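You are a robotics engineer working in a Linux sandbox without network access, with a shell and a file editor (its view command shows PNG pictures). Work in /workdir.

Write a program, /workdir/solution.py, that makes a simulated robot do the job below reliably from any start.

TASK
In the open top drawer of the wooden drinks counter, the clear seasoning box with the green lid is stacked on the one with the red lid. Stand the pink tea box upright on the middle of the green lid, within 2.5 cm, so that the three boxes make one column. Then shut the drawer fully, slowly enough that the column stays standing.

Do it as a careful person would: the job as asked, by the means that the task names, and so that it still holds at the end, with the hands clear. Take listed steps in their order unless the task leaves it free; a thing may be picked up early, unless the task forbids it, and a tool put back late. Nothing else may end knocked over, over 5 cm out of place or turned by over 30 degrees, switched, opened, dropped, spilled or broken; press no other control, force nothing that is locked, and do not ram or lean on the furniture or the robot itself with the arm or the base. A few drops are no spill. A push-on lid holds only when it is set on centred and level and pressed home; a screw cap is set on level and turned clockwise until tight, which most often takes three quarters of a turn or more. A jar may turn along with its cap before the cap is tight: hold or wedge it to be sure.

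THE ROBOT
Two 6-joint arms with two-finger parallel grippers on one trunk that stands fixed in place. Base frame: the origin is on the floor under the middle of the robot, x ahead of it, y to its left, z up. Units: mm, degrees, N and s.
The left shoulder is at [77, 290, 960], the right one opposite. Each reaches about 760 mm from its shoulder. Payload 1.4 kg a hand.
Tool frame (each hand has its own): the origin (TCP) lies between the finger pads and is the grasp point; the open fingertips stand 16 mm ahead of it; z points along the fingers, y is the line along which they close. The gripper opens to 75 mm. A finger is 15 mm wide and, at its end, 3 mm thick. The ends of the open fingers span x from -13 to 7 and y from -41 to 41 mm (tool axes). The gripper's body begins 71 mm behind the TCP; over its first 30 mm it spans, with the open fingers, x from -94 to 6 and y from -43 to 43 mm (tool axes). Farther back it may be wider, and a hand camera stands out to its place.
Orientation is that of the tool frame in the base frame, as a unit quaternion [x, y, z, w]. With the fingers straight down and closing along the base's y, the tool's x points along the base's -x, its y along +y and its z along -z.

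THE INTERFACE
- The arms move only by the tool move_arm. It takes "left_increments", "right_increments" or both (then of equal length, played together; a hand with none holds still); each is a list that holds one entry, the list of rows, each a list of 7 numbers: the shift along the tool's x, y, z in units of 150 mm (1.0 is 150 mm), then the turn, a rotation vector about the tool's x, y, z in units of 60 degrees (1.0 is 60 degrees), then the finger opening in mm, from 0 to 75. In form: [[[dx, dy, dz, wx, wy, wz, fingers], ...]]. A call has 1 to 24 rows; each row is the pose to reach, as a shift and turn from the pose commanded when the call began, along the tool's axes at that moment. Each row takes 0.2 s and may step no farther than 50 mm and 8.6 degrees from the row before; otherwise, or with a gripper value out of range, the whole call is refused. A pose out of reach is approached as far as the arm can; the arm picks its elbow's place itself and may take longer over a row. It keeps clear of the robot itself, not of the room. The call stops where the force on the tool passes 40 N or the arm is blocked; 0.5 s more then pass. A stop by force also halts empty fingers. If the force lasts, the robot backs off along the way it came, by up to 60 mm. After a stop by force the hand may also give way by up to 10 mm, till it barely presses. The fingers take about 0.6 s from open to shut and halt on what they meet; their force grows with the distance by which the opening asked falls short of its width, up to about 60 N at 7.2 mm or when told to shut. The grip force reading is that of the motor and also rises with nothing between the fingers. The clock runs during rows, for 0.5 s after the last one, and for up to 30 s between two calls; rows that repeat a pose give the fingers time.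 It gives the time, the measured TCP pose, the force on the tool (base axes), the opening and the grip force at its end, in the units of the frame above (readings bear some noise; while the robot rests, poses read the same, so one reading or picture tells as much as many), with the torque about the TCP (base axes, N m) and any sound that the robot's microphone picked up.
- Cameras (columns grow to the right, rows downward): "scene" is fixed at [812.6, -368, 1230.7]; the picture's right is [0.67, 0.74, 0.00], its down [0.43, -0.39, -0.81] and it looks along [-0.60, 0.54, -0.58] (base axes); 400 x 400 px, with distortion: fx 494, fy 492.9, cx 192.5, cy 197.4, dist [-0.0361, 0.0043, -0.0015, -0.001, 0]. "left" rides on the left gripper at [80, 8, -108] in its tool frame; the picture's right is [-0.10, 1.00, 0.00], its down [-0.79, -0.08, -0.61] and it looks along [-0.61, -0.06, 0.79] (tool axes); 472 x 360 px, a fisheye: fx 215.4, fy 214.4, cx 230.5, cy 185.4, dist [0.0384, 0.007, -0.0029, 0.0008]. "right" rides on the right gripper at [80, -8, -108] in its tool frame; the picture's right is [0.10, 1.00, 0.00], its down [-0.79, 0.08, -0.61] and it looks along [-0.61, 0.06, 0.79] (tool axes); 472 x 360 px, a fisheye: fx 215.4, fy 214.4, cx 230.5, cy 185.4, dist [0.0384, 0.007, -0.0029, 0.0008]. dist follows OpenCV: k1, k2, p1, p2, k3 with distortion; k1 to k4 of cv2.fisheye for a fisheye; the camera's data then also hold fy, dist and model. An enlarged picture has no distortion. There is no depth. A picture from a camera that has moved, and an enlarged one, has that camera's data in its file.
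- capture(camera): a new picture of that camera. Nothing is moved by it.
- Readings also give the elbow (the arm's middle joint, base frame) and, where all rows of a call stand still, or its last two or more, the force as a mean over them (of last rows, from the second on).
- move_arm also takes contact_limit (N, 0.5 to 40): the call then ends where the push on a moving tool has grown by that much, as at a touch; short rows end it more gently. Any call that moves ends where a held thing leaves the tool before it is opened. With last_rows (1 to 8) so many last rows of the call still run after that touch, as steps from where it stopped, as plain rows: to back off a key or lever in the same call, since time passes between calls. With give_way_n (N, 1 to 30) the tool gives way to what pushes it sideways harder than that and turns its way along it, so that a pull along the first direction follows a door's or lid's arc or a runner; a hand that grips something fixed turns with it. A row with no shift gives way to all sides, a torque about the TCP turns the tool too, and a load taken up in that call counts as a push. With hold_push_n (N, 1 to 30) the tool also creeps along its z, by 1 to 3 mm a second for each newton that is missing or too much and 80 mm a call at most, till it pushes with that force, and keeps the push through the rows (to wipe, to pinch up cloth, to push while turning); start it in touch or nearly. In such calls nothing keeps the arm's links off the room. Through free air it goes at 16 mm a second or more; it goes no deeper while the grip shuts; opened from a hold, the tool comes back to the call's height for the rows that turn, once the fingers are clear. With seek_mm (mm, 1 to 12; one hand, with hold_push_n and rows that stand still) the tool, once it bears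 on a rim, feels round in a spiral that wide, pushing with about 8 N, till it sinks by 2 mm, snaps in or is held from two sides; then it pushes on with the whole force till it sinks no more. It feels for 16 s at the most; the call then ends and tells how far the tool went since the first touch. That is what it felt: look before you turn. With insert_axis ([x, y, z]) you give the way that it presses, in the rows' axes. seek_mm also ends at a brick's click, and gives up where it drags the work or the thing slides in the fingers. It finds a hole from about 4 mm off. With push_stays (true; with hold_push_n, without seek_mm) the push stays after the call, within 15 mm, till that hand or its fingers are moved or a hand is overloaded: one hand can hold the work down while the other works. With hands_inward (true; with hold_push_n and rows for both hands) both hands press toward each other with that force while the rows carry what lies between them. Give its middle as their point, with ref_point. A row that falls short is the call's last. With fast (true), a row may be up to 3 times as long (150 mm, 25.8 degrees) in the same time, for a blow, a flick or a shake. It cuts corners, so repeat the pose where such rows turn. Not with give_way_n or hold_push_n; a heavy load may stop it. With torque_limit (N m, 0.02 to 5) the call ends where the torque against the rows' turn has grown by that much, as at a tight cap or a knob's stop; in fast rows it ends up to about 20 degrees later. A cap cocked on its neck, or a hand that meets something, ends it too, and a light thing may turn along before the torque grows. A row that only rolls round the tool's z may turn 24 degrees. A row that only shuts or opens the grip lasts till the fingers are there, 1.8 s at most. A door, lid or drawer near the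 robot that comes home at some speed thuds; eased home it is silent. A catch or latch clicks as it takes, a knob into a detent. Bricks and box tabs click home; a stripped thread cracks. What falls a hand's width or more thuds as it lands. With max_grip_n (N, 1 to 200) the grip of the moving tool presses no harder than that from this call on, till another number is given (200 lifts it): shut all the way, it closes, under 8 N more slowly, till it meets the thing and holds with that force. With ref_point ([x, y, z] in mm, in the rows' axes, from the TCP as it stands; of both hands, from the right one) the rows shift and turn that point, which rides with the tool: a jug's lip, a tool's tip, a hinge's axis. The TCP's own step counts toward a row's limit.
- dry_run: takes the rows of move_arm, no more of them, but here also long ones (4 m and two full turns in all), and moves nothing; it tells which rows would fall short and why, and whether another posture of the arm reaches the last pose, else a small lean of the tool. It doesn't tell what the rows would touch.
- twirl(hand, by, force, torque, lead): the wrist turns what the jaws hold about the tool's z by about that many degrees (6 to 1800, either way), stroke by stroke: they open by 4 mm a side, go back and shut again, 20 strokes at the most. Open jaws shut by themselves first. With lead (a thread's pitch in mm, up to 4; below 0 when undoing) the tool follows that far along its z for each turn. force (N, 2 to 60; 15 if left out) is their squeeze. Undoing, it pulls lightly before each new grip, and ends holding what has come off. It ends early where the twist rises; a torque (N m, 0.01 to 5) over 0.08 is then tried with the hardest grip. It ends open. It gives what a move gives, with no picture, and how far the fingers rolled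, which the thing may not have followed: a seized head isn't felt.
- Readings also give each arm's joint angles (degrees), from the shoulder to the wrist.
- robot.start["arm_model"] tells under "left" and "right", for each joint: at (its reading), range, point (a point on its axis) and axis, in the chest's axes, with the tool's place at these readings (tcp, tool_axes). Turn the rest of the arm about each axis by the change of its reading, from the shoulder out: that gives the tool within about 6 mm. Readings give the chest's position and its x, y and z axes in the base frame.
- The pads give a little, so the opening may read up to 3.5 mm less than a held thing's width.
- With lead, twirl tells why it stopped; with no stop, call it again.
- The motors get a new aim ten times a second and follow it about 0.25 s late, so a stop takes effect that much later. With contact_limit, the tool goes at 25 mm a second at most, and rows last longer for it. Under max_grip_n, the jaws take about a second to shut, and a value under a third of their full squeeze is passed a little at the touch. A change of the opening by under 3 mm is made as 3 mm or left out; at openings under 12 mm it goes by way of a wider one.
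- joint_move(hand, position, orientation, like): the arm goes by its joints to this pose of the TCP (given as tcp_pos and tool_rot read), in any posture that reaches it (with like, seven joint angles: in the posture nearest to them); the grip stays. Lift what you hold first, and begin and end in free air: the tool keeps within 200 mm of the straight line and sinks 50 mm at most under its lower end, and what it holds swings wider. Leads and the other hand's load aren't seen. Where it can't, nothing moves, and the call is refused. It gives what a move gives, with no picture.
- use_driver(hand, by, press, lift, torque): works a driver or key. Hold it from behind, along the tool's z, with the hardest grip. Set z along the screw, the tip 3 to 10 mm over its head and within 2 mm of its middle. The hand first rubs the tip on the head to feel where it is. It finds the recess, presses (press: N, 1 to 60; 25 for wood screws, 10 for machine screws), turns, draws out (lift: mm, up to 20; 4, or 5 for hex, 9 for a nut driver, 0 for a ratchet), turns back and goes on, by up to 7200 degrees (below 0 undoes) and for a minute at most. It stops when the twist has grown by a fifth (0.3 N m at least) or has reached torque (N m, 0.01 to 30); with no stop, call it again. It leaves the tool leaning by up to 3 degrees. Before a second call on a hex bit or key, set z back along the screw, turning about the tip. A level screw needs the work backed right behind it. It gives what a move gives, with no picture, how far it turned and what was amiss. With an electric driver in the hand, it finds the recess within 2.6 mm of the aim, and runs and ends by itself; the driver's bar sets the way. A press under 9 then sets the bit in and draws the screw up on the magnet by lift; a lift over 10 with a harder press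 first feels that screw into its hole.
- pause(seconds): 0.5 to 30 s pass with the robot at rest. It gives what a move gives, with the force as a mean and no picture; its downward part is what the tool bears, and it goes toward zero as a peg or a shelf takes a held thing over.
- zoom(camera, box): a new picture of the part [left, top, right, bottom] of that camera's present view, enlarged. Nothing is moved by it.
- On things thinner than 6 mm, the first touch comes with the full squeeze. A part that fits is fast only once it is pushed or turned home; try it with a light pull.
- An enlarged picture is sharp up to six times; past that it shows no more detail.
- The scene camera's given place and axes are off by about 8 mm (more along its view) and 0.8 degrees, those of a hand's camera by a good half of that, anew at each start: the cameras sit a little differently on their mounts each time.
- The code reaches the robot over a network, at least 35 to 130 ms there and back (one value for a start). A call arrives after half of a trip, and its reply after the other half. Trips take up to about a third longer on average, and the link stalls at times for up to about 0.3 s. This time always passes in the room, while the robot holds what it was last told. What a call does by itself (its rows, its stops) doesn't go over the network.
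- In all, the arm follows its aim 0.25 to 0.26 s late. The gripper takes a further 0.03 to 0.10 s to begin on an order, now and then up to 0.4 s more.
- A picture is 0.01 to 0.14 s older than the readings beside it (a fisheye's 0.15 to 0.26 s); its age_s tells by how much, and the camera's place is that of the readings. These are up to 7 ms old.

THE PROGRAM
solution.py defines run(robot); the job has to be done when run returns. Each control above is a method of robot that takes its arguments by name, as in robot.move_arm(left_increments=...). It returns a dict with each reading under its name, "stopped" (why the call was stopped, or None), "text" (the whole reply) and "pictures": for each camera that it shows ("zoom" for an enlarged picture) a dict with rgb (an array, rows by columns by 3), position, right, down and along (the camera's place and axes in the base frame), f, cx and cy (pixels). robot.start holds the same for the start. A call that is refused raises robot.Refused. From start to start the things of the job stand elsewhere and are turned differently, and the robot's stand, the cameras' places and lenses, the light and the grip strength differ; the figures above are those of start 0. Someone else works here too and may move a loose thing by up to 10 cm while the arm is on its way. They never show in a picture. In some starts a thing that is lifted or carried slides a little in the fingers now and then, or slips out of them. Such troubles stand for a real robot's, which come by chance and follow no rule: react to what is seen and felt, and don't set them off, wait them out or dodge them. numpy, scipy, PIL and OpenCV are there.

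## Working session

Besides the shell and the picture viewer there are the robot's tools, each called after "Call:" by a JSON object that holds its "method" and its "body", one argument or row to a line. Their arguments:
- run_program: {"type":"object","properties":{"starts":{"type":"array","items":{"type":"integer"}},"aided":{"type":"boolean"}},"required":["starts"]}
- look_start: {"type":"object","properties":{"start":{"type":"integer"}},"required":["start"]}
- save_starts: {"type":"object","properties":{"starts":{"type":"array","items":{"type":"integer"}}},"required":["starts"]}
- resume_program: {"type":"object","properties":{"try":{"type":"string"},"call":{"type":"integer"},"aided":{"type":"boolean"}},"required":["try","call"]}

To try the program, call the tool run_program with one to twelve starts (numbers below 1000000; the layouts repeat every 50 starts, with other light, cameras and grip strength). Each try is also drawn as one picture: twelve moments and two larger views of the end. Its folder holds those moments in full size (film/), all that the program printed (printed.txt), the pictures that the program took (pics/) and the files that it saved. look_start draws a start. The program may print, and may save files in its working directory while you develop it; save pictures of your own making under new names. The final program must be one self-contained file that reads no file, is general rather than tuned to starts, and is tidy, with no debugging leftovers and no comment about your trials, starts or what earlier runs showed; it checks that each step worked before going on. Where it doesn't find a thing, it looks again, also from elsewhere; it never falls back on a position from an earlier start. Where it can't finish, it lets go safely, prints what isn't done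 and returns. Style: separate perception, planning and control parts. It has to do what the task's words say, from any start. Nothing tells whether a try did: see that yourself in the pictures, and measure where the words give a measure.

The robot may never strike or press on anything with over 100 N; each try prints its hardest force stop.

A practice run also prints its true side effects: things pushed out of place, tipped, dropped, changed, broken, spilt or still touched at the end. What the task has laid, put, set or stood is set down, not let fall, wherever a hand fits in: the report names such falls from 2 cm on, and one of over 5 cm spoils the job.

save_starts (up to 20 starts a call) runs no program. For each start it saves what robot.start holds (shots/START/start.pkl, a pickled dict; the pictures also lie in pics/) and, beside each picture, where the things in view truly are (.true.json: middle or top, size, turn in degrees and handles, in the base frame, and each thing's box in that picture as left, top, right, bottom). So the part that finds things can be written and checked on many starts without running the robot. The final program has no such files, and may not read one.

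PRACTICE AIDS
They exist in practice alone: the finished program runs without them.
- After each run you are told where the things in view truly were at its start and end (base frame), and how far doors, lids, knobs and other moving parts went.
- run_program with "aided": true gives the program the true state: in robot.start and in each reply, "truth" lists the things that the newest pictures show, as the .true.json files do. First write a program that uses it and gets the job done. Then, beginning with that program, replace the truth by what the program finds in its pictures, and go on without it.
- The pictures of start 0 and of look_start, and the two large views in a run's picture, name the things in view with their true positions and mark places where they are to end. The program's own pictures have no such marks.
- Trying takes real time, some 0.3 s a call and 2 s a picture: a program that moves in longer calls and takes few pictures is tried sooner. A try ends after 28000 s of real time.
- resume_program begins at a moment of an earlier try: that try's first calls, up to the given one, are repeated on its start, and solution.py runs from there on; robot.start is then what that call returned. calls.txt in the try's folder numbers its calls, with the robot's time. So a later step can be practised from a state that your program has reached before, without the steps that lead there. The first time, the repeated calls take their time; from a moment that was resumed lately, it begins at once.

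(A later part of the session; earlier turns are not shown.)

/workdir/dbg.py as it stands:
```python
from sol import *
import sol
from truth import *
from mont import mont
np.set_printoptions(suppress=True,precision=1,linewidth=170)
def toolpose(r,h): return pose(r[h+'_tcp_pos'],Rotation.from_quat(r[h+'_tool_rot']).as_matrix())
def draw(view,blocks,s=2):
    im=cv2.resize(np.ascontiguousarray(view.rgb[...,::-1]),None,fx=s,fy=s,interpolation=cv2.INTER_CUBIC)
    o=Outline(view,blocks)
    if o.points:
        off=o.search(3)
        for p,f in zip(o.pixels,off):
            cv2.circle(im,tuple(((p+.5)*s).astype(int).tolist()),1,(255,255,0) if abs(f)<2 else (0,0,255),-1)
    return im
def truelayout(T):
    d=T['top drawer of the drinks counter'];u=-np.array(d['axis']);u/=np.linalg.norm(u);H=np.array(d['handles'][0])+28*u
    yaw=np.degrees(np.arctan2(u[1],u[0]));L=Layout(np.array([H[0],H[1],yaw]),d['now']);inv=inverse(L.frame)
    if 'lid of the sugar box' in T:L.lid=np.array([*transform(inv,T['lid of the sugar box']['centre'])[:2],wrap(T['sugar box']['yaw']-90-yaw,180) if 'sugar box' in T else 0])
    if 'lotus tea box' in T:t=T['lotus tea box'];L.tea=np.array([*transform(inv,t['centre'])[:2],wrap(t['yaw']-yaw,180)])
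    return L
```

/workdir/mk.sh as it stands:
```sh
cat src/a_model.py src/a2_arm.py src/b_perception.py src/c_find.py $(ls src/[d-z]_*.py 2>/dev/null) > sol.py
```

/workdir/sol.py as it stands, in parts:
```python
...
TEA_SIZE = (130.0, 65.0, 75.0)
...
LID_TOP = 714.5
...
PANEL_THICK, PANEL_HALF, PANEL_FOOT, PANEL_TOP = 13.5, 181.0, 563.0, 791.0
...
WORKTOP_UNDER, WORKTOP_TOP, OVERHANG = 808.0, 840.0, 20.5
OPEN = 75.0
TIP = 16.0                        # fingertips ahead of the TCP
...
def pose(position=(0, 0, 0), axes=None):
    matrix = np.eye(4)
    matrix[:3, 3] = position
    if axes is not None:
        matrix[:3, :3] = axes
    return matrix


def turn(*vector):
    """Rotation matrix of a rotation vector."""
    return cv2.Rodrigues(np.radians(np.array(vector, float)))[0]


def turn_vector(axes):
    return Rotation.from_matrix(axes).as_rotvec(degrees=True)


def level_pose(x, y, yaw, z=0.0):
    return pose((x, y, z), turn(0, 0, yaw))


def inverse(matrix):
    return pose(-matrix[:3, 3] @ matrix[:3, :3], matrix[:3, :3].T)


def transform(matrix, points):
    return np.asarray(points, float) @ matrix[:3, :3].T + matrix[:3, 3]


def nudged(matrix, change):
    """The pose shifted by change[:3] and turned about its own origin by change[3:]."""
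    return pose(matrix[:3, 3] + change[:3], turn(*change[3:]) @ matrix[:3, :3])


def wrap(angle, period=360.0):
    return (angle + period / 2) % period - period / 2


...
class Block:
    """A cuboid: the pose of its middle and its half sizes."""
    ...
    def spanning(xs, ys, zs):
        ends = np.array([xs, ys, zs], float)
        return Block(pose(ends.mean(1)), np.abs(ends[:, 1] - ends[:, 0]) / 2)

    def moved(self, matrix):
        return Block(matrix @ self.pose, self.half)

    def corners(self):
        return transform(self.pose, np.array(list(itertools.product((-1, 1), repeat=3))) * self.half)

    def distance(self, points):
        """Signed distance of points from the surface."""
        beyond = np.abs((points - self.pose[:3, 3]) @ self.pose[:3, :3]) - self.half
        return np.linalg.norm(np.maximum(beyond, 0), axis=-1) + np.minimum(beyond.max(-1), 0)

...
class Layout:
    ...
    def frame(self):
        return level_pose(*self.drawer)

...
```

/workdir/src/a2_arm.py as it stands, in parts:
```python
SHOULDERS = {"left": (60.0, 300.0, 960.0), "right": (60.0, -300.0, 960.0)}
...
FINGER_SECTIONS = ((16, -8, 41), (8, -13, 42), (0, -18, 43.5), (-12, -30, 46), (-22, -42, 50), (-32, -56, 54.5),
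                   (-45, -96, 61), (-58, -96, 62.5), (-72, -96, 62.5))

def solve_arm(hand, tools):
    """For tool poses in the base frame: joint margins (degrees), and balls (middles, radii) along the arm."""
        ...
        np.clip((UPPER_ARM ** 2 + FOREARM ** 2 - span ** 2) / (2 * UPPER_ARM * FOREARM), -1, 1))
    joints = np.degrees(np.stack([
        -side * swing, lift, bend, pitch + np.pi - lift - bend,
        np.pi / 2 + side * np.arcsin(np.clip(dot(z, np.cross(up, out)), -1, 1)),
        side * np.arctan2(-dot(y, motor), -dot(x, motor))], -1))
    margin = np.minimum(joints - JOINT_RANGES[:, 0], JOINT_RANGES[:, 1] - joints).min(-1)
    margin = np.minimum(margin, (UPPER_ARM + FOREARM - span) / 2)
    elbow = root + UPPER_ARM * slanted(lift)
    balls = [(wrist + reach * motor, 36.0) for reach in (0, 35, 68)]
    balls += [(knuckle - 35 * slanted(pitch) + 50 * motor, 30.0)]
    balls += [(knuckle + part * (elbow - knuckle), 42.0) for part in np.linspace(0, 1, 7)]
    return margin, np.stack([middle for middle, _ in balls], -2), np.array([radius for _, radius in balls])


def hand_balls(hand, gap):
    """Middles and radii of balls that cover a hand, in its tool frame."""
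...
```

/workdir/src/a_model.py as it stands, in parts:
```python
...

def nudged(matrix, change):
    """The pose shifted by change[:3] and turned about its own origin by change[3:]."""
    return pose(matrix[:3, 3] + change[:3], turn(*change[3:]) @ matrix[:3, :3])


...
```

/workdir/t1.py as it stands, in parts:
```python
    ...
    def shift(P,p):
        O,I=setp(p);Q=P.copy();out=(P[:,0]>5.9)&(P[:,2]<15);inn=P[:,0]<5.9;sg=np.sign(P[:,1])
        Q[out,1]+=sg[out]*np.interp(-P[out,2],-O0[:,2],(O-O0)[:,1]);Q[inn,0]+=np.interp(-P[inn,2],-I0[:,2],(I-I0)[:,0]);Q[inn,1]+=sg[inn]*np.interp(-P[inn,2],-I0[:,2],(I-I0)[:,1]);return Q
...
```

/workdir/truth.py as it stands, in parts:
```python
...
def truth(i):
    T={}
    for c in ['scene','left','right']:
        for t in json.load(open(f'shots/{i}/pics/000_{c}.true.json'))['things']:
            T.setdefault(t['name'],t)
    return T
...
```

View /workdir/v/a.png

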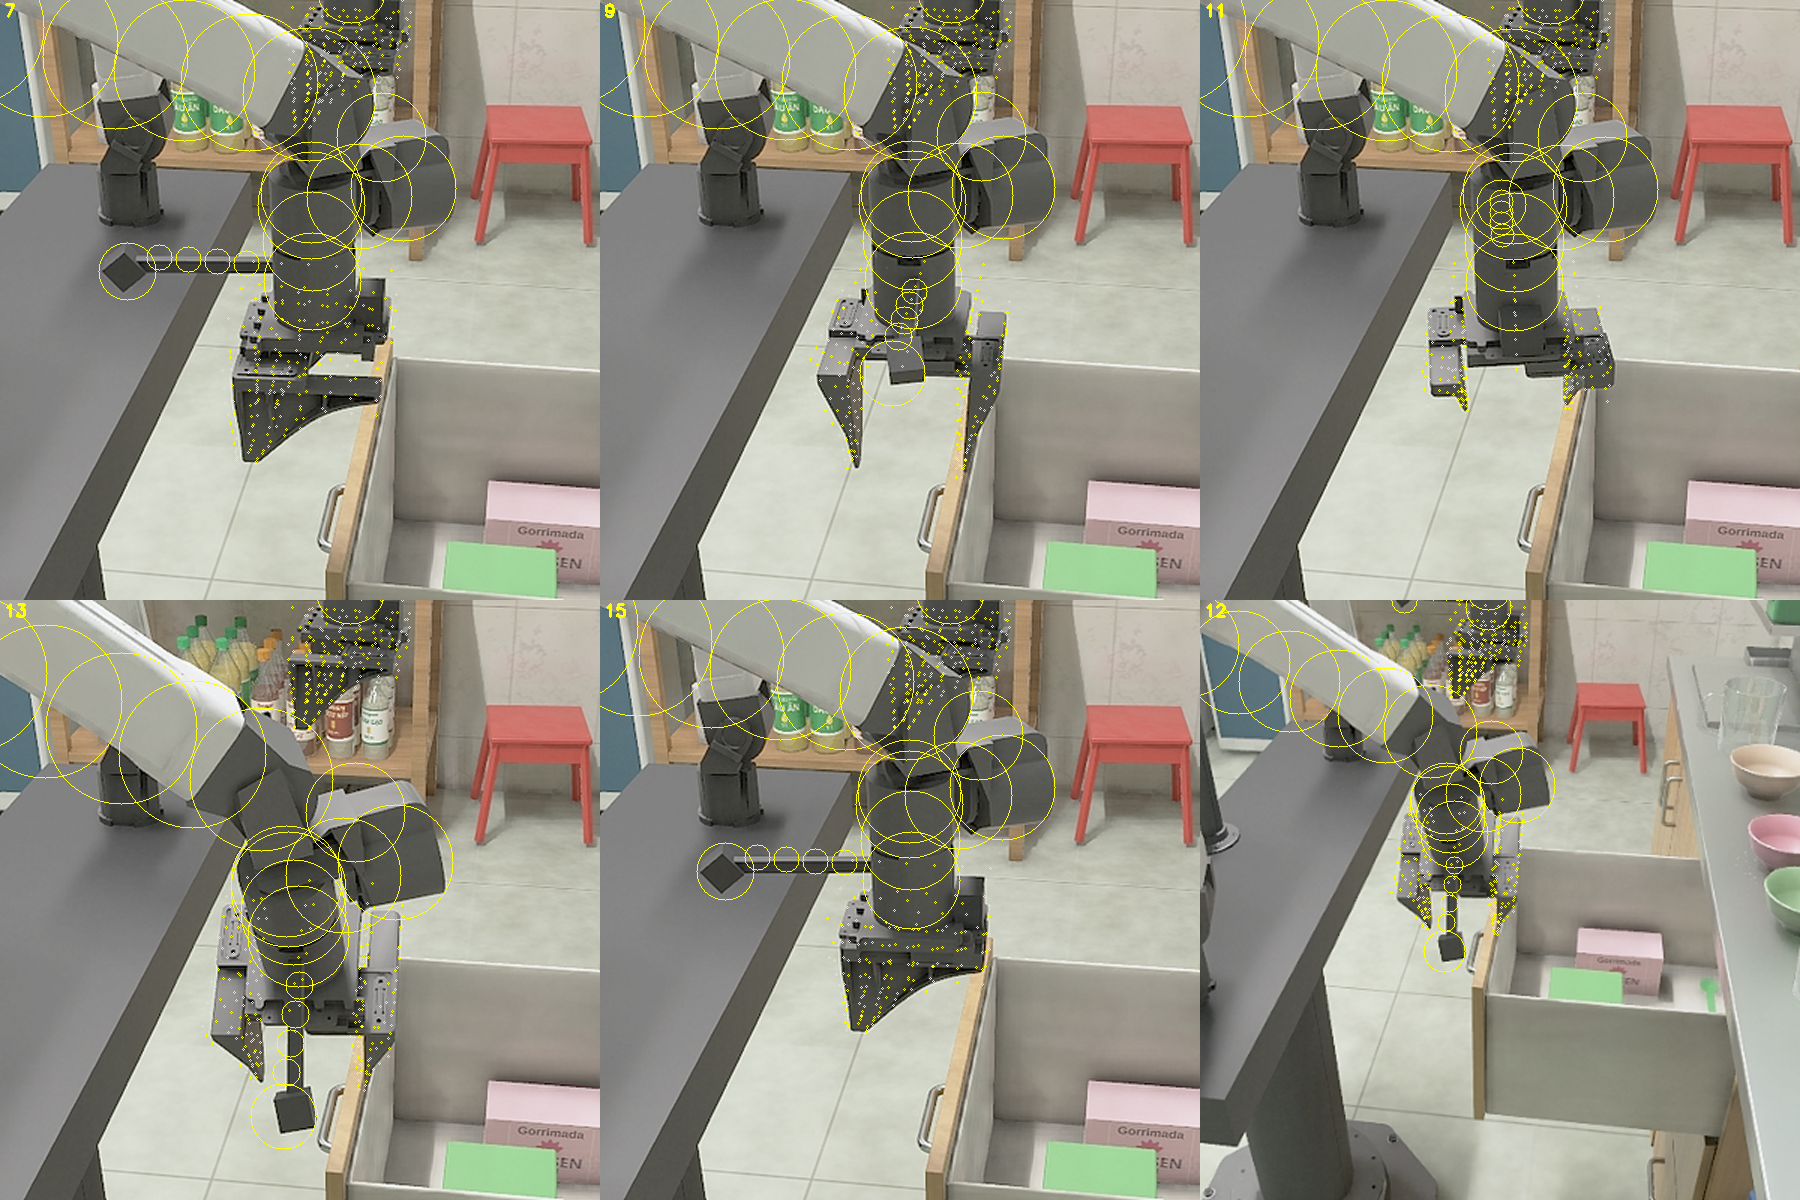

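```bash
cd /workdir && sed -i 's/(-45, -96, 61), (-58, -96, 62.5), (-72, -96, 62.5))/(-45, -96, 61), (-58, -96, 62.5), (-72, -96, 62.5), (-86, -96, 62.5))/; s/balls = \[(wrist + reach \* motor, 36.0) for reach in (0, 35, 68)\]/balls = [(wrist + reach * motor, 38.0) for reach in (0, 35, 66)]/' src/a2_arm.py && cat > src/d_plan.py <<'E'


# ======================================================================================
# Planning (all poses in the drawer frame)
# ======================================================================================

LEAST_ROOM, LEAST_MARGIN = 7.0, 4.0     # from obstacles (mm) and from the joints' ends (degrees)
GRASP_DEPTH = 26.0                      # of the TCP under the top of the tea box
HOVER = GRASP_DEPTH + TIP + 14.0        # of the TCP over its place in the grasp
CARRY = 22.0                            # of the carried box over the lid
DRAG_INSET = 11.0                       # of the dragging fingertip from the edge of the box's top
BEAM = Block.spanning((-130, 130), (-420, 420), (820, 890))       # of the robot, in the base frame
TRUNK = Block.spanning((-110, 110), (-110, 110), (0, 1500))


def tool_pose(position, yaw=0.0, lean=0.0, roll=0.0):
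    """Fingers down and the camera behind them; lean points them ahead and roll to the left."""
    return pose(position, turn(0, 0, yaw) @ turn(roll, 0, 0) @ turn(0, -lean, 0) @ np.diag([-1.0, 1.0, -1.0]))


def shifted(matrix, *shift):
    return pose(matrix[:3, 3] + shift, matrix[:3, :3])


def difference(goal, start):
    """Shift and rotation vector that lead from one pose to the other."""
    return np.r_[goal[:3, 3] - start[:3, 3], turn_vector(goal[:3, :3] @ start[:3, :3].T)]


def stride(change):
    return max(np.linalg.norm(change[:3]), 3 * np.linalg.norm(change[3:]))


def line(corners, step):
    """Poses along straight lines through the corners, from the first on."""
    poses = [corners[0]]
    for start, goal in zip(corners, corners[1:]):
        change = difference(goal, start)
        count = max(1, int(np.ceil(stride(change) / step)))
        poses += [nudged(start, change * index / count) for index in range(1, count + 1)]
    return np.array(poses)


class Space:
    """Reach and clearance of one arm in a layout; held is the tea box in the tool frame."""

    def __init__(self, layout, hand, gap=OPEN, held=None, ignore=()):
        self.frame, self.hand = layout.frame, hand
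        edge = layout.opening - OVERHANG
        blocks = layout.blocks()
        blocks["crockery"] = Block.spanning((edge + 15, edge + 500), (-700, 700), (WORKTOP_TOP, 970))
        blocks["counter"] = Block.spanning((layout.opening - 30, edge + 500), (-700, 700), (0, PANEL_FOOT))
        blocks["handle"] = Block.spanning((-35, 0), (-90, 90), (690, 712))
        blocks["beam"], blocks["trunk"] = (part.moved(inverse(self.frame)) for part in (BEAM, TRUNK))
        self.blocks = [block for name, block in blocks.items() if name not in ignore]
        self.points, self.radii = hand_balls(hand, gap)
        if held is not None:
            grid = np.array(list(itertools.product(np.linspace(-1, 1, 7), (-1, 0, 1), (-1, 0, 1))))
            self.points = np.vstack([self.points, transform(held.pose, grid * held.half)])
            self.radii = np.r_[self.radii, np.zeros(len(grid))]

    def measure(self, tools):
        """Clearance and joint margin at each of these poses."""
        tools = np.asarray(tools)
        margin, middles, radii = solve_arm(self.hand, self.frame @ tools)
        points = np.concatenate([self.points @ np.swapaxes(tools[..., :3, :3], -1, -2) + tools[..., None, :3, 3],
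                                 transform(inverse(self.frame), middles)], -2)
        radii = np.r_[self.radii, radii]
        return np.min([(block.distance(points) - radii).min(-1) for block in self.blocks], 0), margin

    def ease(self, tools):
        """How easily each row of poses is taken: under 0 it is not, and 1 is with room to spare."""
        tools = np.asarray(tools)
        ease = (solve_arm(self.hand, self.frame @ tools)[0].min(-1) - LEAST_MARGIN) / 6
        reached = ease >= 0
        if reached.any():
            ease[reached] = np.minimum(ease[reached], (self.measure(tools[reached])[0].min(-1) - LEAST_ROOM) / 8)
        return np.minimum(ease, 1)

    def route(self, start, goal):
        """Corners of a short way between two poses that keeps clear, or None."""
        rooms, margins = self.measure([start, goal])
        change = difference(goal, start)
        vias = [shifted(nudged(start, part * change), *shift) for part in (0, 0.5, 1) for shift in itertools.product(
            (0, -25, -60, -110, -180, 30), (0, -40, 40), (0, 30, 70, 120, 180, 250))]
        vias.sort(key=lambda via: stride(difference(via, start)) + stride(difference(goal, via)))
        ways = [[start, goal]] + [[start, via, goal] for via, ease in zip(vias, self.ease(np.array(vias)[:, None]))
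                                  if ease > 0]
        best = (-4.0, None)
        for way in ways:
            poses = line(way, 12.0)
            room, margin = self.measure(poses)
            from_ends = np.linalg.norm(poses[:, None, :3, 3] - np.array([start[:3, 3], goal[:3, 3]]), axis=-1)
            wanted = np.minimum((np.minimum(rooms, 25) + 0.06 * from_ends).min(1), 25) - 2
            spare = min((room - wanted).min(), 4 * (margin.min() - min(2.0, margins.min())))
            if spare >= 0:
                return way
            if spare > best[0]:
                best = (spare, way)
        return best[1]


@dataclass
class Pick:
    """A way to carry the tea box to the lid: the tool's pose in the box's frame, and the box's yaw on the lid."""
    hand: str
    grasp: np.ndarray
    yaw: float
    merit: float


@dataclass
class Drag:
    """A way to slide the tea box by a fingertip on its top: the tool's pose in the box's frame, and the shift."""
    hand: str
    touch: np.ndarray
    shift: np.ndarray
    merit: float


def on_lid(layout, yaw):
    """Pose of the tea box as it is to stand on the lid."""
    return level_pose(*layout.lid[:2], layout.lid[2] + yaw, LID_TOP + TEA_SIZE[2] / 2)


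def drawn_back(tool):
    return tool @ pose((0, 0, -HOVER - 10))


def pick_options(layout, leans=range(-30, 46, 5), offsets=(0, -12, 12, -24, 24, -36, 36)):
    """All grasps of the tea box, where it stands, with which a hand also reaches the lid; best first."""
    box, options = layout.blocks()["tea"].pose, []
    ways = list(itertools.product((0, 180), leans, offsets))
    grasps = np.array([tool_pose((offset, 0, TEA_SIZE[2] / 2 - GRASP_DEPTH), flip, lean) for flip, lean, offset in ways])
    for hand in SHOULDERS:
        space = Space(layout, hand, ignore=("tea",))
        taking = space.ease([[tool, shifted(tool, 0, 0, HOVER)] for tool in box @ grasps])
        able = np.flatnonzero(taking >= 0)
        for yaw in (0, 180, -20, 20, 160, 200) if len(able) else ():
            placing = space.ease([[tool, shifted(tool, 0, 0, CARRY), drawn_back(tool)]
                                  for tool in on_lid(layout, yaw) @ grasps[able]])
            for index, ease in zip(able, placing):
                if ease >= 0:
                    _, lean, offset = ways[index]
                    merit = min(ease, taking[index]) - (offset / 36) ** 2 - abs(lean) / 150 - abs(wrap(yaw, 180)) / 30
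                    options.append(Pick(hand, grasps[index], yaw, merit))
    return sorted(options, key=lambda option: -option.merit)
E
sh mk.sh; cat > p1.py <<'E'
from dbg import *
import time
seen=set()
for i in range(30):
    L=truelayout(truth(i));k=tuple(L.drawer.round())
    if k in seen:continue
    seen.add(k);print(i,k);t0=time.time()
    for u in range(120,240,15):
        row=[]
        for v in range(10,120,15):
            o=pick_options(replace(L,tea=np.array([u,v,0.])))
            if o:
                g=o[0].grasp;row.append('%s%4.1f/%3d/%3d'%(o[0].hand[0],o[0].merit,round(np.degrees(np.arcsin(g[0,2]))),g[0,3])+('y' if o[0].yaw%180 else ' '))
            else:row.append(' '*6+'.'+' '*7)
        print(u,' '.join(row))
    print(time.time()-t0)
E
python p1.py
```

```text
0 (np.float64(381.0), np.float64(-107.0), np.float64(45.0))
120       .              .              .              .              .              .              .              .       
135       .              .        r-0.5/ 20/ 36  r-0.5/ 20/ 36  r-0.5/ 20/ 36  r-0.5/ 20/ 36        .              .       
150       .              .        r 0.5/ 15/ 12  r 0.5/ 15/ 12  r 0.5/ 15/ 12  r 0.5/ 15/ 12        .              .       
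165       .              .        r 0.8/ 20/ 12  r 0.8/ 20/ 12  r 0.8/ 20/ 12  r 0.8/ 20/ 12        .              .       
180       .              .        r 0.9/ 20/  0  r 0.9/ 20/  0  r 0.9/ 20/  0  r 0.9/ 20/  0        .              .       
195       .              .        r 0.8/ 25/  0  r 0.8/ 25/  0  r 0.8/ 25/  0  r 0.8/ 25/  0        .              .       
210       .              .        r 0.6/ 25/-12  r 0.6/ 25/-12  r 0.6/ 25/-12  r 0.6/ 25/-12        .              .       
225       .              .        r 0.4/ 30/-24  r 0.4/ 30/-24  r 0.4/ 30/-24  r 0.4/ 30/-24        .              .       
8.502213954925537
1 (np.float64(381.0), np.float64(-37.0), np.float64(45.0))
120       .              .        l-0.5/-25/ 12y l-0.5/-25/  0y l-0.5/-25/  0y l-0.5/-25/  0y       .              .       
135       .              .        l-0.5/-25/  0y l-0.6/-25/  0y l-0.7/-25/  0y l-1.3/-30/-24y       .              .       
150       .              .        l-0.8/-25/  0y r-1.1/ 35/ 36y r-1.1/ 35/ 36y r-1.1/ 35/ 36y       .              .       
165       .              .        r-0.1/ 30/ 12  r-0.1/ 30/ 12  r-0.1/ 30/ 12  r-0.1/ 30/ 12        .              .       
180       .              .        r-0.0/ 30/  0  r-0.0/ 30/  0  r-0.0/ 30/  0  r-0.0/ 30/  0        .              .       
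195       .              .        r-0.1/ 30/-12  r-0.1/ 30/-12  r-0.1/ 30/-12  r-0.2/ 30/-12        .              .       
210       .        l-1.2/ 30/ 24y r-0.1/ 35/-24  r-0.1/ 35/-24  r-0.1/ 35/-24  r-0.1/ 35/-24        .              .       
225       .              .        r-0.1/ 45/-24  r-0.1/ 45/-24  r-0.1/ 45/-24  r-0.1/ 45/-24        .              .       
7.549861431121826
7 (np.float64(345.0), np.float64(-1.0), np.float64(45.0))
120       .              .        l 0.9/-10/  0  l 0.9/-10/  0  l 0.9/-10/  0  l 0.9/-10/  0        .              .       
135       .              .        l 1.0/  0/  0  l 1.0/  0/  0  l 1.0/  0/  0  l 1.0/  0/  0        .              .       
150       .              .        l 1.0/  0/  0  l 1.0/  0/  0  l 1.0/  0/  0  l 1.0/  0/  0        .              .       
165       .              .        l 1.0/  5/  0  l 1.0/  5/  0  l 1.0/  5/  0  l 1.0/  5/  0        .              .       
180       .              .        l 0.9/ 10/  0  l 0.9/ 10/  0  l 0.9/ 10/  0  l 0.9/ 10/  0        .              .       
195       .              .        l 0.9/ 15/  0  l 0.9/ 15/  0  l 0.9/ 15/  0  l 0.9/ 15/  0        .              .       
210       .              .        l 0.9/ 20/  0  l 0.9/ 20/  0  l 0.9/ 20/  0  l 0.9/ 20/  0        .              .       
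225       .              .        l 0.7/ 25/-12  l 0.7/ 25/-12  l 0.7/ 25/-12  l 0.7/ 25/-12        .              .       
10.960034847259521
10 (np.float64(451.0), np.float64(-107.0), np.float64(45.0))
120       .              .              .              .              .              .              .              .       
135       .              .              .              .              .              .              .              .       
150       .              .        r-1.7/ 35/ 36y r-1.7/ 35/ 36y r-1.7/ 35/ 36y r-1.7/ 35/ 36y       .              .       
165       .              .              .        r-0.1/ 30/ 12  r-0.1/ 30/ 12  r-0.1/ 30/ 12        .              .       
180       .              .              .              .        r-0.1/ 30/  0  r-0.0/ 30/  0        .              .       
195       .              .              .              .              .        r-0.3/ 30/-12        .              .       
210       .              .        r-0.1/ 35/-24  r-0.1/ 35/-24  r-0.1/ 35/-24  r-0.1/ 35/-24        .              .       
225       .              .        r-0.1/ 45/-24  r-0.1/ 45/-24  r-0.1/ 45/-24  r-0.1/ 45/-24        .              .       
3.961169958114624
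12 (np.float64(345.0), np.float64(-72.0), np.float64(45.0))
120       .              .        l-0.0/-25/ 12y l-0.0/-25/ 12y l-0.0/-25/ 12y l-0.0/-25/ 12y       .              .       
135       .              .        l-0.0/-25/ 12y l-0.0/-25/ 12y l-0.0/-25/ 12y l-0.0/-25/ 12y       .              .       
150       .              .        r 0.5/ 15/ 12  r 0.5/ 15/ 12  r 0.5/ 15/ 12  r 0.5/ 15/ 12        .              .       
165       .              .        r 0.8/ 20/ 12  r 0.8/ 20/ 12  r 0.8/ 20/ 12  r 0.8/ 20/ 12        .              .       
180       .              .        r 0.9/ 20/  0  r 0.9/ 20/  0  r 0.9/ 20/  0  r 0.9/ 20/  0        .              .       
195       .              .        r 0.8/ 25/  0  r 0.8/ 25/  0  r 0.8/ 25/  0  r 0.8/ 25/  0        .              .       
210       .              .        r 0.6/ 25/-12  r 0.6/ 25/-12  r 0.6/ 25/-12  r 0.6/ 25/-12        .              .       
225       .              .        r 0.4/ 30/-24  r 0.4/ 30/-24  r 0.4/ 30/-24  r 0.4/ 30/-24        .              .       
9.597071886062622
17 (np.float64(393.0), np.float64(-45.0), np.float64(-0.0))
120       .              .              .              .              .              .              .              .       
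135       .              .              .              .              .              .              .              .       
150       .              .        r-1.3/ 35/ 36y       .              .              .              .              .       
165       .              .              .              .              .              .              .              .       
180       .              .              .              .              .              .              .              .       
195       .              .              .              .              .              .              .              .       
210       .              .        r-0.1/ 35/-24  r-0.4/ 40/-24  l-0.4/ 40/-24  l-0.4/ 40/-24        .              .       
225       .              .        l-0.1/ 45/-24  l-0.1/ 45/-24  l-0.1/ 45/-24  l-0.1/ 45/-24        .              .       
2.211205244064331
25 (np.float64(343.0), np.float64(5.0), np.float64(-0.0))
120       .              .              .              .              .              .              .              .       
135       .              .              .              .              .              .              .              .       
150       .              .        l-0.8/ 30/ 36  l-0.8/ 30/ 36  l-0.8/ 30/ 36  l-0.8/ 30/ 36        .              .       
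165       .              .        l 0.2/ 25/ 12  l 0.2/ 25/ 12  l 0.2/ 25/ 12  l 0.2/ 25/ 12        .              .       
180       .              .        l 0.8/ 25/  0  l 0.8/ 25/  0  l 0.8/ 25/  0  l 0.8/ 25/  0        .              .       
195       .              .        l 0.8/ 25/  0  l 0.8/ 25/  0  l 0.8/ 25/  0  l 0.8/ 25/  0        .              .       
210       .              .        l 0.7/ 25/-12  l 0.7/ 25/-12  l 0.7/ 25/-12  l 0.7/ 25/-12        .              .       
225       .              .        l 0.4/ 25/-24  l 0.4/ 25/-24  l 0.4/ 25/-24  l 0.4/ 25/-24        .              .       
3.9885289669036865
26 (np.float64(416.0), np.float64(-72.0), np.float64(45.0))
120       .              .              .              .              .              .              .              .       
135       .              .              .              .              .              .              .              .       
150       .              .        r-1.1/ 35/ 36y r-1.1/ 35/ 36y r-1.1/ 35/ 36y r-1.1/ 35/ 36y       .              .       
165       .              .        r-0.1/ 30/ 12  r-0.1/ 30/ 12  r-0.1/ 30/ 12  r-0.1/ 30/ 12        .              .       
180       .              .        r-0.0/ 30/  0  r-0.0/ 30/  0  r-0.0/ 30/  0  r-0.0/ 30/  0        .              .       
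195       .              .        r-0.3/ 30/-12  r-0.2/ 30/-12  r-0.1/ 30/-12  r-0.1/ 30/-12        .              .       
210       .              .        r-0.2/ 35/-24  r-0.2/ 35/-24  r-0.2/ 35/-24  r-0.2/ 35/-24        .              .       
225       .              .        r-0.2/ 45/-24  r-0.2/ 45/-24  r-0.2/ 45/-24  r-0.2/ 45/-24        .              .       
6.3903257846832275
```

```bash
cd /workdir && python - <<'E'
s=open('src/d_plan.py').read()
a=s.index('class Space:')
s=s[:a]+'''class Space:
    """Reach and clearance of one arm in a layout; held is the tea box in the tool frame."""

    def __init__(self, layout, hand, error, gap=OPEN, held=None, ignore=()):
        self.frame, self.hand, self.error = layout.frame, hand, error
        edge = layout.opening - OVERHANG
        blocks = layout.blocks()
        blocks["crockery"] = Block.spanning((edge + 15, edge + 500), (-700, 700), (WORKTOP_TOP, 970))
        blocks["counter"] = Block.spanning((layout.opening - 30, edge + 500), (-700, 700), (0, PANEL_FOOT))
        blocks["handle"] = Block.spanning((-35, 0), (-90, 90), (690, 712))
        blocks["beam"], blocks["trunk"] = (part.moved(inverse(self.frame)) for part in (BEAM, TRUNK))
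        self.blocks = [block for name, block in blocks.items() if name not in ignore]
        self.points, self.radii = hand_balls(hand, gap)
        if held is not None:
            grid = np.array(list(itertools.product(np.linspace(-1, 1, 7), (-1, 0, 1), (-1, 0, 1))))
            self.points = np.vstack([self.points, transform(held.pose, grid * held.half)])
            self.radii = np.r_[self.radii, np.zeros(len(grid))]

    def margin(self, tools):
        """Distance of the joints from their ends at each of these poses."""
        return solve_arm(self.hand, nudged(self.frame @ tools, -self.error))[0]

    def room(self, tools):
        """Clearance of the arm at each of these poses."""
        _, middles, radii = solve_arm(self.hand, self.frame @ tools)
        points = np.concatenate([self.points @ np.swapaxes(tools[..., :3, :3], -1, -2) + tools[..., None, :3, 3],
                                 transform(inverse(self.frame), middles)], -2)
        radii = np.r_[self.radii, radii]
        return np.min([(block.distance(points) - radii).min(-1) for block in self.blocks], 0)

    def reach(self, tools):
        """How easily each row of poses is reached: under 0 it is not, and 1 is with room to spare."""
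        return np.minimum((self.margin(tools).min(-1) - LEAST_MARGIN) / 5, 1)

    def ease(self, tools):
        """The same, with clearance taken into account."""
        ease = self.reach(tools)
        for column in range(tools.shape[1]):
            able = ease >= 0
            if able.any():
                ease[able] = np.minimum(ease[able], (self.room(tools[able, column]) - LEAST_ROOM) / 8)
        return ease

    def route(self, start, goal):
        """Corners of a short way between two poses that keeps clear, or None."""
        ends = np.array([start, goal])
        rooms, least_margin = np.minimum(self.room(ends), 25), min(2.0, self.margin(ends).min())

        def ways():
            yield [start, goal]
            shifts = itertools.product((0, -25, -60, -110, -180, 30), (0, -40, 40), (0, 30, 70, 120, 180, 250))
            vias = np.array([shifted(nudged(start, part * difference(goal, start)), *shift)
                             for shift in shifts for part in (0, 0.5, 1)])
            yield from sorted(([start, via, goal] for via in vias[self.ease(vias[:, None]) > 0]),
                              key=lambda way: stride(difference(way[1], start)) + stride(difference(goal, way[1])))

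        best = (-5.0, None)
        for way in ways():
            poses = line(way, 12.0)
            spare = 4 * (self.margin(poses).min() - least_margin + 0.1)
            if spare > best[0]:
                from_ends = np.linalg.norm(poses[:, None, :3, 3] - ends[:, :3, 3], axis=-1)
                wanted = np.minimum((rooms + 0.06 * from_ends).min(1), 25) - 2
                spare = min(spare, (self.room(poses) - wanted).min())
            if spare >= 0:
                return way
            if spare > best[0]:
                best = (spare, way)
        return best[1]


@dataclass
class Plan:
    """A hand and its pose in the tea box's frame: for a grasp, or for a fingertip on the top."""
    hand: str
    tool: np.ndarray
    merit: float
    yaw_on_lid: float = None          # if the box is grasped
    shift: np.ndarray = None          # if it is dragged


def on_lid(layout, yaw):
    """Pose of the tea box as it is to stand on the lid."""
    return level_pose(*layout.lid[:2], layout.lid[2] + yaw, LID_TOP + TEA_SIZE[2] / 2)


def drawn_back(tools):
    return tools @ pose((0, 0, -HOVER - 10))


def plan_pick(layout, errors):
    """The best grasp of the tea box, where it stands, with which a hand also reaches the lid; or None."""
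    ways = np.array(list(itertools.product((0, 180), range(-30, 46, 3), range(-40, 41, 8))), float)
    grasps = np.array([tool_pose((offset, 0, TEA_SIZE[2] / 2 - GRASP_DEPTH), flip, lean) for flip, lean, offset in ways])
    costs = (ways[:, 2] / 36) ** 2 + np.abs(ways[:, 1]) / 150
    taking = layout.blocks()["tea"].pose @ grasps
    taking = np.stack([taking, shifted(taking, 0, 0, HOVER)], 1)
    best = None
    for yaw, hand in itertools.product((0, 180, -15, 15, 165, 195), SHOULDERS):
        space = Space(layout, hand, errors[hand], ignore=("tea",))
        placing = on_lid(layout, yaw) @ grasps
        tools = np.concatenate([taking, np.stack([placing, shifted(placing, 0, 0, CARRY), drawn_back(placing)], 1)], 1)
        reach, cost = space.reach(tools), costs + abs(wrap(yaw, 180)) / 25
        hopeful = np.flatnonzero((reach >= 0) & (reach - cost > (best.merit if best else -np.inf)))
        if len(hopeful):
            ease = space.ease(tools[hopeful])
            merits = np.where(ease >= 0, ease - cost[hopeful], -np.inf)
            if merits.max() > (best.merit if best else -np.inf):
                best = Plan(hand, grasps[hopeful[merits.argmax()]], merits.max(), yaw_on_lid=yaw)
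    return best


def plan_drag(layout, errors):
    """The best way to slide the tea box to where it can be grasped, by a fingertip on its top; or None."""
    box = layout.blocks()["tea"]
    spots = []
    for u in range(135, 226, 15):
        picks = [plan_pick(replace(layout, tea=np.array([u, v, layout.tea[2]])), errors) for v in (62,)]
        spots.append((u, min(pick.merit if pick else -3 for pick in picks)))
    return spots
'''
s=s.replace('''def shifted(matrix, *shift):
    return pose(matrix[:3, 3] + shift, matrix[:3, :3])
''','''def shifted(poses, *shift):
    return pose(shift) @ poses
''')
open('src/d_plan.py','w').write(s)
s=open('src/a_model.py').read()
s=s.replace('''def nudged(matrix, change):
    """The pose shifted by change[:3] and turned about its own origin by change[3:]."""
    return pose(matrix[:3, 3] + change[:3], turn(*change[3:]) @ matrix[:3, :3])
''','''def nudged(poses, change):
    """The poses shifted by change[:3] and turned about their own origins by change[3:]."""
    result = poses.copy()
    result[..., :3, 3] += change[:3]
    result[..., :3, :3] = turn(*change[3:]) @ poses[..., :3, :3]
    return result
''')
open('src/a_model.py','w').write(s)
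E
sh mk.sh; cat > p1.py <<'E'
from dbg import *
import time
seen=set();E={h:np.zeros(6) for h in SHOULDERS}
for i in range(30):
    L=truelayout(truth(i));k=tuple(L.drawer.round())
    if k in seen:continue
    seen.add(k);print(i,L.drawer);t0=time.time()
    for u in range(135,240,15):
        row=[]
        for v in (25,32,40,62,90,98):
            o=plan_pick(replace(L,tea=np.array([u,v,0.])),E)
            if o:
                g=o.tool;row.append('%s%4.1f/%3d/%3d'%(o.hand[0],o.merit,round(np.degrees(np.arcsin(g[0,2]))),g[0,3])+('y' if o.yaw_on_lid%180 else ' '))
            else:row.append(' '*6+'.'+' '*7)
        print(u,' '.join(row))
    print(time.time()-t0)
E
python p1.py
```

```text
0 [ 380.8 -107.2   45. ]
135       .        r-0.6/ 18/ 32  r-0.6/ 21/ 40  r-0.6/ 21/ 40  r-0.6/ 21/ 40  r-0.7/ 18/ 32 
150       .        r 0.1/ 12/  8  r 0.4/ 21/ 24  r 0.4/ 21/ 24  r 0.4/ 21/ 24  r 0.1/ 12/  8 
165       .        r 0.2/ 15/  0  r 0.8/ 18/  8  r 0.8/ 18/  8  r 0.8/ 18/  8  r 0.1/ 15/  0 
180       .        r 0.1/ 21/  0  r 0.9/ 21/  0  r 0.9/ 21/  0  r 0.9/ 21/  0  r 0.1/ 21/  0 
195       .        r 0.1/ 24/  0  r 0.8/ 27/  0  r 0.8/ 27/  0  r 0.8/ 27/  0  r 0.1/ 24/  0 
210       .        r 0.1/ 27/  0  r 0.8/ 27/ -8  r 0.8/ 27/ -8  r 0.8/ 27/ -8  r 0.0/ 27/  0 
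225       .        r 0.0/ 30/ -8  r 0.4/ 27/-24  r 0.4/ 27/-24  r 0.4/ 27/-24  r-0.0/ 30/ -8 
5.378404378890991
1 [380.8 -37.2  45. ]
135       .        l-0.5/-12/ -8y l-0.4/-12/ -8y l-0.5/-12/ -8y l-0.6/ 12/  8y l-0.6/ 12/  8y
150       .        l-0.5/ 12/  8y l-0.4/ 15/ 16y l-0.4/ 15/ 16y l-0.4/ 15/ 16y l-0.5/ 12/  8y
165       .        r-0.1/ 27/  8  r-0.1/ 27/  8  r-0.1/ 27/  8  r-0.2/ 30/ 16  r-0.2/ 30/ 16 
180       .        r-0.0/ 30/  0  r-0.0/ 30/  0  r-0.0/ 30/  0  r-0.0/ 30/  0  r-0.0/ 30/  0 
195       .        r-0.2/ 30/-16  r 0.0/ 30/-16  r 0.0/ 30/-16  r 0.0/ 30/-16  r-0.2/ 30/-16 
210 l-2.0/ 39/ 40y r-0.4/ 33/-16  r 0.1/ 33/-24  r 0.1/ 33/-24  r 0.1/ 33/-24  r-0.4/ 33/-24 
225       .        r-0.5/ 36/-24  r-0.0/ 36/-32  r-0.0/ 36/-32  r-0.0/ 36/-32  r-0.5/ 36/-24 
5.823822021484375
7 [344.8  -1.2  45. ]
135       .        l 0.3/  0/  0  l 1.0/  0/  0  l 1.0/  0/  0  l 1.0/  0/  0  l 0.2/  0/  0 
150       .        l 0.3/  0/  0  l 1.0/  0/  0  l 1.0/  0/  0  l 1.0/  0/  0  l 0.2/  0/  0 
165       .        l 0.3/  0/  0  l 1.0/  3/  0  l 1.0/  3/  0  l 1.0/  3/  0  l 0.2/  0/  0 
180       .        l 0.2/  9/  0  l 0.9/  9/  0  l 0.9/ 12/  0  l 0.9/ 12/  0  l 0.2/  6/  0 
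195 l-0.9/ 24/ 32  l 0.2/ 12/  0  l 0.9/ 15/  0  l 0.9/ 15/  0  l 0.9/ 15/  0  l 0.1/ 15/  0 
210 l-0.5/ 27/ 24  l 0.2/ 18/  0  l 0.9/ 21/  0  l 0.9/ 21/  0  l 0.9/ 21/  0  l 0.1/ 21/  0 
225 l-0.0/ 27/  8  l 0.2/ 24/  0  l 0.8/ 24/ -8  l 0.8/ 24/ -8  l 0.8/ 24/ -8  l 0.1/ 24/  0 
13.915508031845093
10 [ 450.8 -107.2   45. ]
135       .              .              .              .              .              .       
150       .        r-1.4/ 33/ 32y r-1.4/ 33/ 32y r-1.4/ 33/ 32y r-1.4/ 33/ 32y r-1.4/ 33/ 32y
165       .        r-2.0/ 39/ 40y r-2.0/ 39/ 40y r-2.0/ 39/ 40y r-0.2/ 30/ 16  r-0.2/ 30/ 16 
180       .              .              .        r-0.2/ 30/  0  r-0.0/ 30/  0  r-0.0/ 30/  0 
195       .        r-0.4/ 33/-16  r-0.4/ 33/-16  r-0.3/ 30/-16  r 0.0/ 30/-16  r-0.2/ 30/-16 
210       .        r-0.3/ 36/-24  r-0.2/ 36/-24  r-0.2/ 33/-24  r 0.1/ 33/-24  r-0.4/ 33/-16 
225       .        r-0.3/ 39/-24  r-0.1/ 39/-32  r-0.1/ 39/-32  r-0.0/ 36/-32  r-0.5/ 36/-24 
3.9005653858184814
12 [344.8 -72.2  45. ]
135       .        r-0.3/ 15/ 24  r-0.2/ 18/ 32  r-0.2/ 18/ 32  r-0.2/ 18/ 32  r-0.3/ 15/ 24 
150       .        r 0.1/ 12/  8  r 0.4/ 21/ 24  r 0.4/ 21/ 24  r 0.4/ 21/ 24  r 0.1/ 12/  8 
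165       .        r 0.2/ 15/  0  r 0.8/ 18/  8  r 0.8/ 18/  8  r 0.8/ 18/  8  r 0.1/ 15/  0 
180       .        r 0.1/ 21/  0  r 0.9/ 21/  0  r 0.9/ 21/  0  r 0.9/ 21/  0  r 0.1/ 21/  0 
195       .        r 0.1/ 24/  0  r 0.8/ 27/  0  r 0.8/ 27/  0  r 0.8/ 27/  0  r 0.1/ 24/  0 
210 l-1.9/ 39/ 40y r 0.1/ 27/  0  r 0.8/ 27/ -8  r 0.8/ 27/ -8  r 0.8/ 27/ -8  r 0.0/ 27/  0 
225 l-0.6/ 27/  8y r-0.0/ 30/ -8  r 0.4/ 27/-24  r 0.4/ 27/-24  r 0.4/ 27/-24  r-0.0/ 30/ -8 
5.889865398406982
17 [393. -45.  -0.]
135       .              .              .              .              .              .       
150       .        r-0.9/ 33/ 32  r-0.9/ 33/ 32  r-2.0/ 39/ 40y       .              .       
165       .        r-0.4/ 30/ 16  r-2.0/ 39/ 40y       .              .              .       
180       .        r-0.1/ 30/  0        .              .              .              .       
195       .        r-0.2/ 30/-16  r-0.4/ 33/-16        .              .              .       
210       .        r-0.4/ 33/-24  r-0.2/ 36/-24  r-0.3/ 39/-24  l-0.5/ 42/-24  l-0.5/ 42/-24 
225       .        r-0.4/ 39/-24  r-0.1/ 39/-32  l-0.1/ 42/-32  l-0.1/ 42/-32  l-0.5/ 42/-24 
4.045015335083008
25 [343.   5.  -0.]
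135       .        r-1.1/ 27/ 40  r-1.4/ 27/ 40        .              .              .       
150       .        l-0.4/ 27/ 24  l-0.2/ 30/ 32  l-0.2/ 30/ 32  l-0.2/ 30/ 32  l-0.4/ 27/ 24 
165       .        l 0.1/ 24/  8  l 0.6/ 27/ 16  l 0.6/ 27/ 16  l 0.6/ 27/ 16  l 0.0/ 24/  8 
180       .        l 0.1/ 24/  0  l 0.8/ 24/  0  l 0.8/ 24/  0  l 0.8/ 24/  0  l 0.1/ 24/  0 
195       .        l 0.1/ 24/  0  l 0.8/ 24/  0  l 0.8/ 24/  0  l 0.8/ 24/  0  l 0.1/ 24/  0 
210 l-2.0/ 39/ 40y l 0.1/ 27/  0  l 0.8/ 27/  0  l 0.8/ 27/ -8  l 0.8/ 27/ -8  l 0.0/ 27/  0 
225       .        l 0.0/ 30/ -8  l 0.6/ 27/-16  l 0.6/ 27/-16  l 0.5/ 27/-16  l-0.0/ 30/ -8 
5.669069051742554
26 [415.8 -72.2  45. ]
135       .              .              .              .              .              .       
150       .        r-0.9/ 33/ 32  r-0.8/ 30/ 32  r-0.7/ 30/ 32  r-0.6/ 30/ 32  r-0.8/ 30/ 32 
165       .        r-0.2/ 30/ 16  r-0.2/ 30/ 16  r-0.1/ 27/  8  r-0.1/ 27/  8  r-0.1/ 27/  8 
180       .        r-0.0/ 30/  0  r-0.0/ 30/  0  r-0.0/ 30/  0  r-0.0/ 30/  0  r-0.0/ 30/  0 
195       .        r-0.1/ 30/-16  r 0.0/ 30/-16  r 0.0/ 30/-16  r 0.0/ 30/-16  r-0.2/ 30/-16 
210       .        r-0.4/ 33/-24  r 0.0/ 33/-24  r 0.0/ 33/-24  r 0.0/ 33/-24  r-0.4/ 33/-24 
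225       .        r-0.4/ 36/-24  r-0.0/ 36/-32  r-0.0/ 36/-32  r-0.0/ 36/-32  r-0.5/ 36/-24 
3.804576873779297
```

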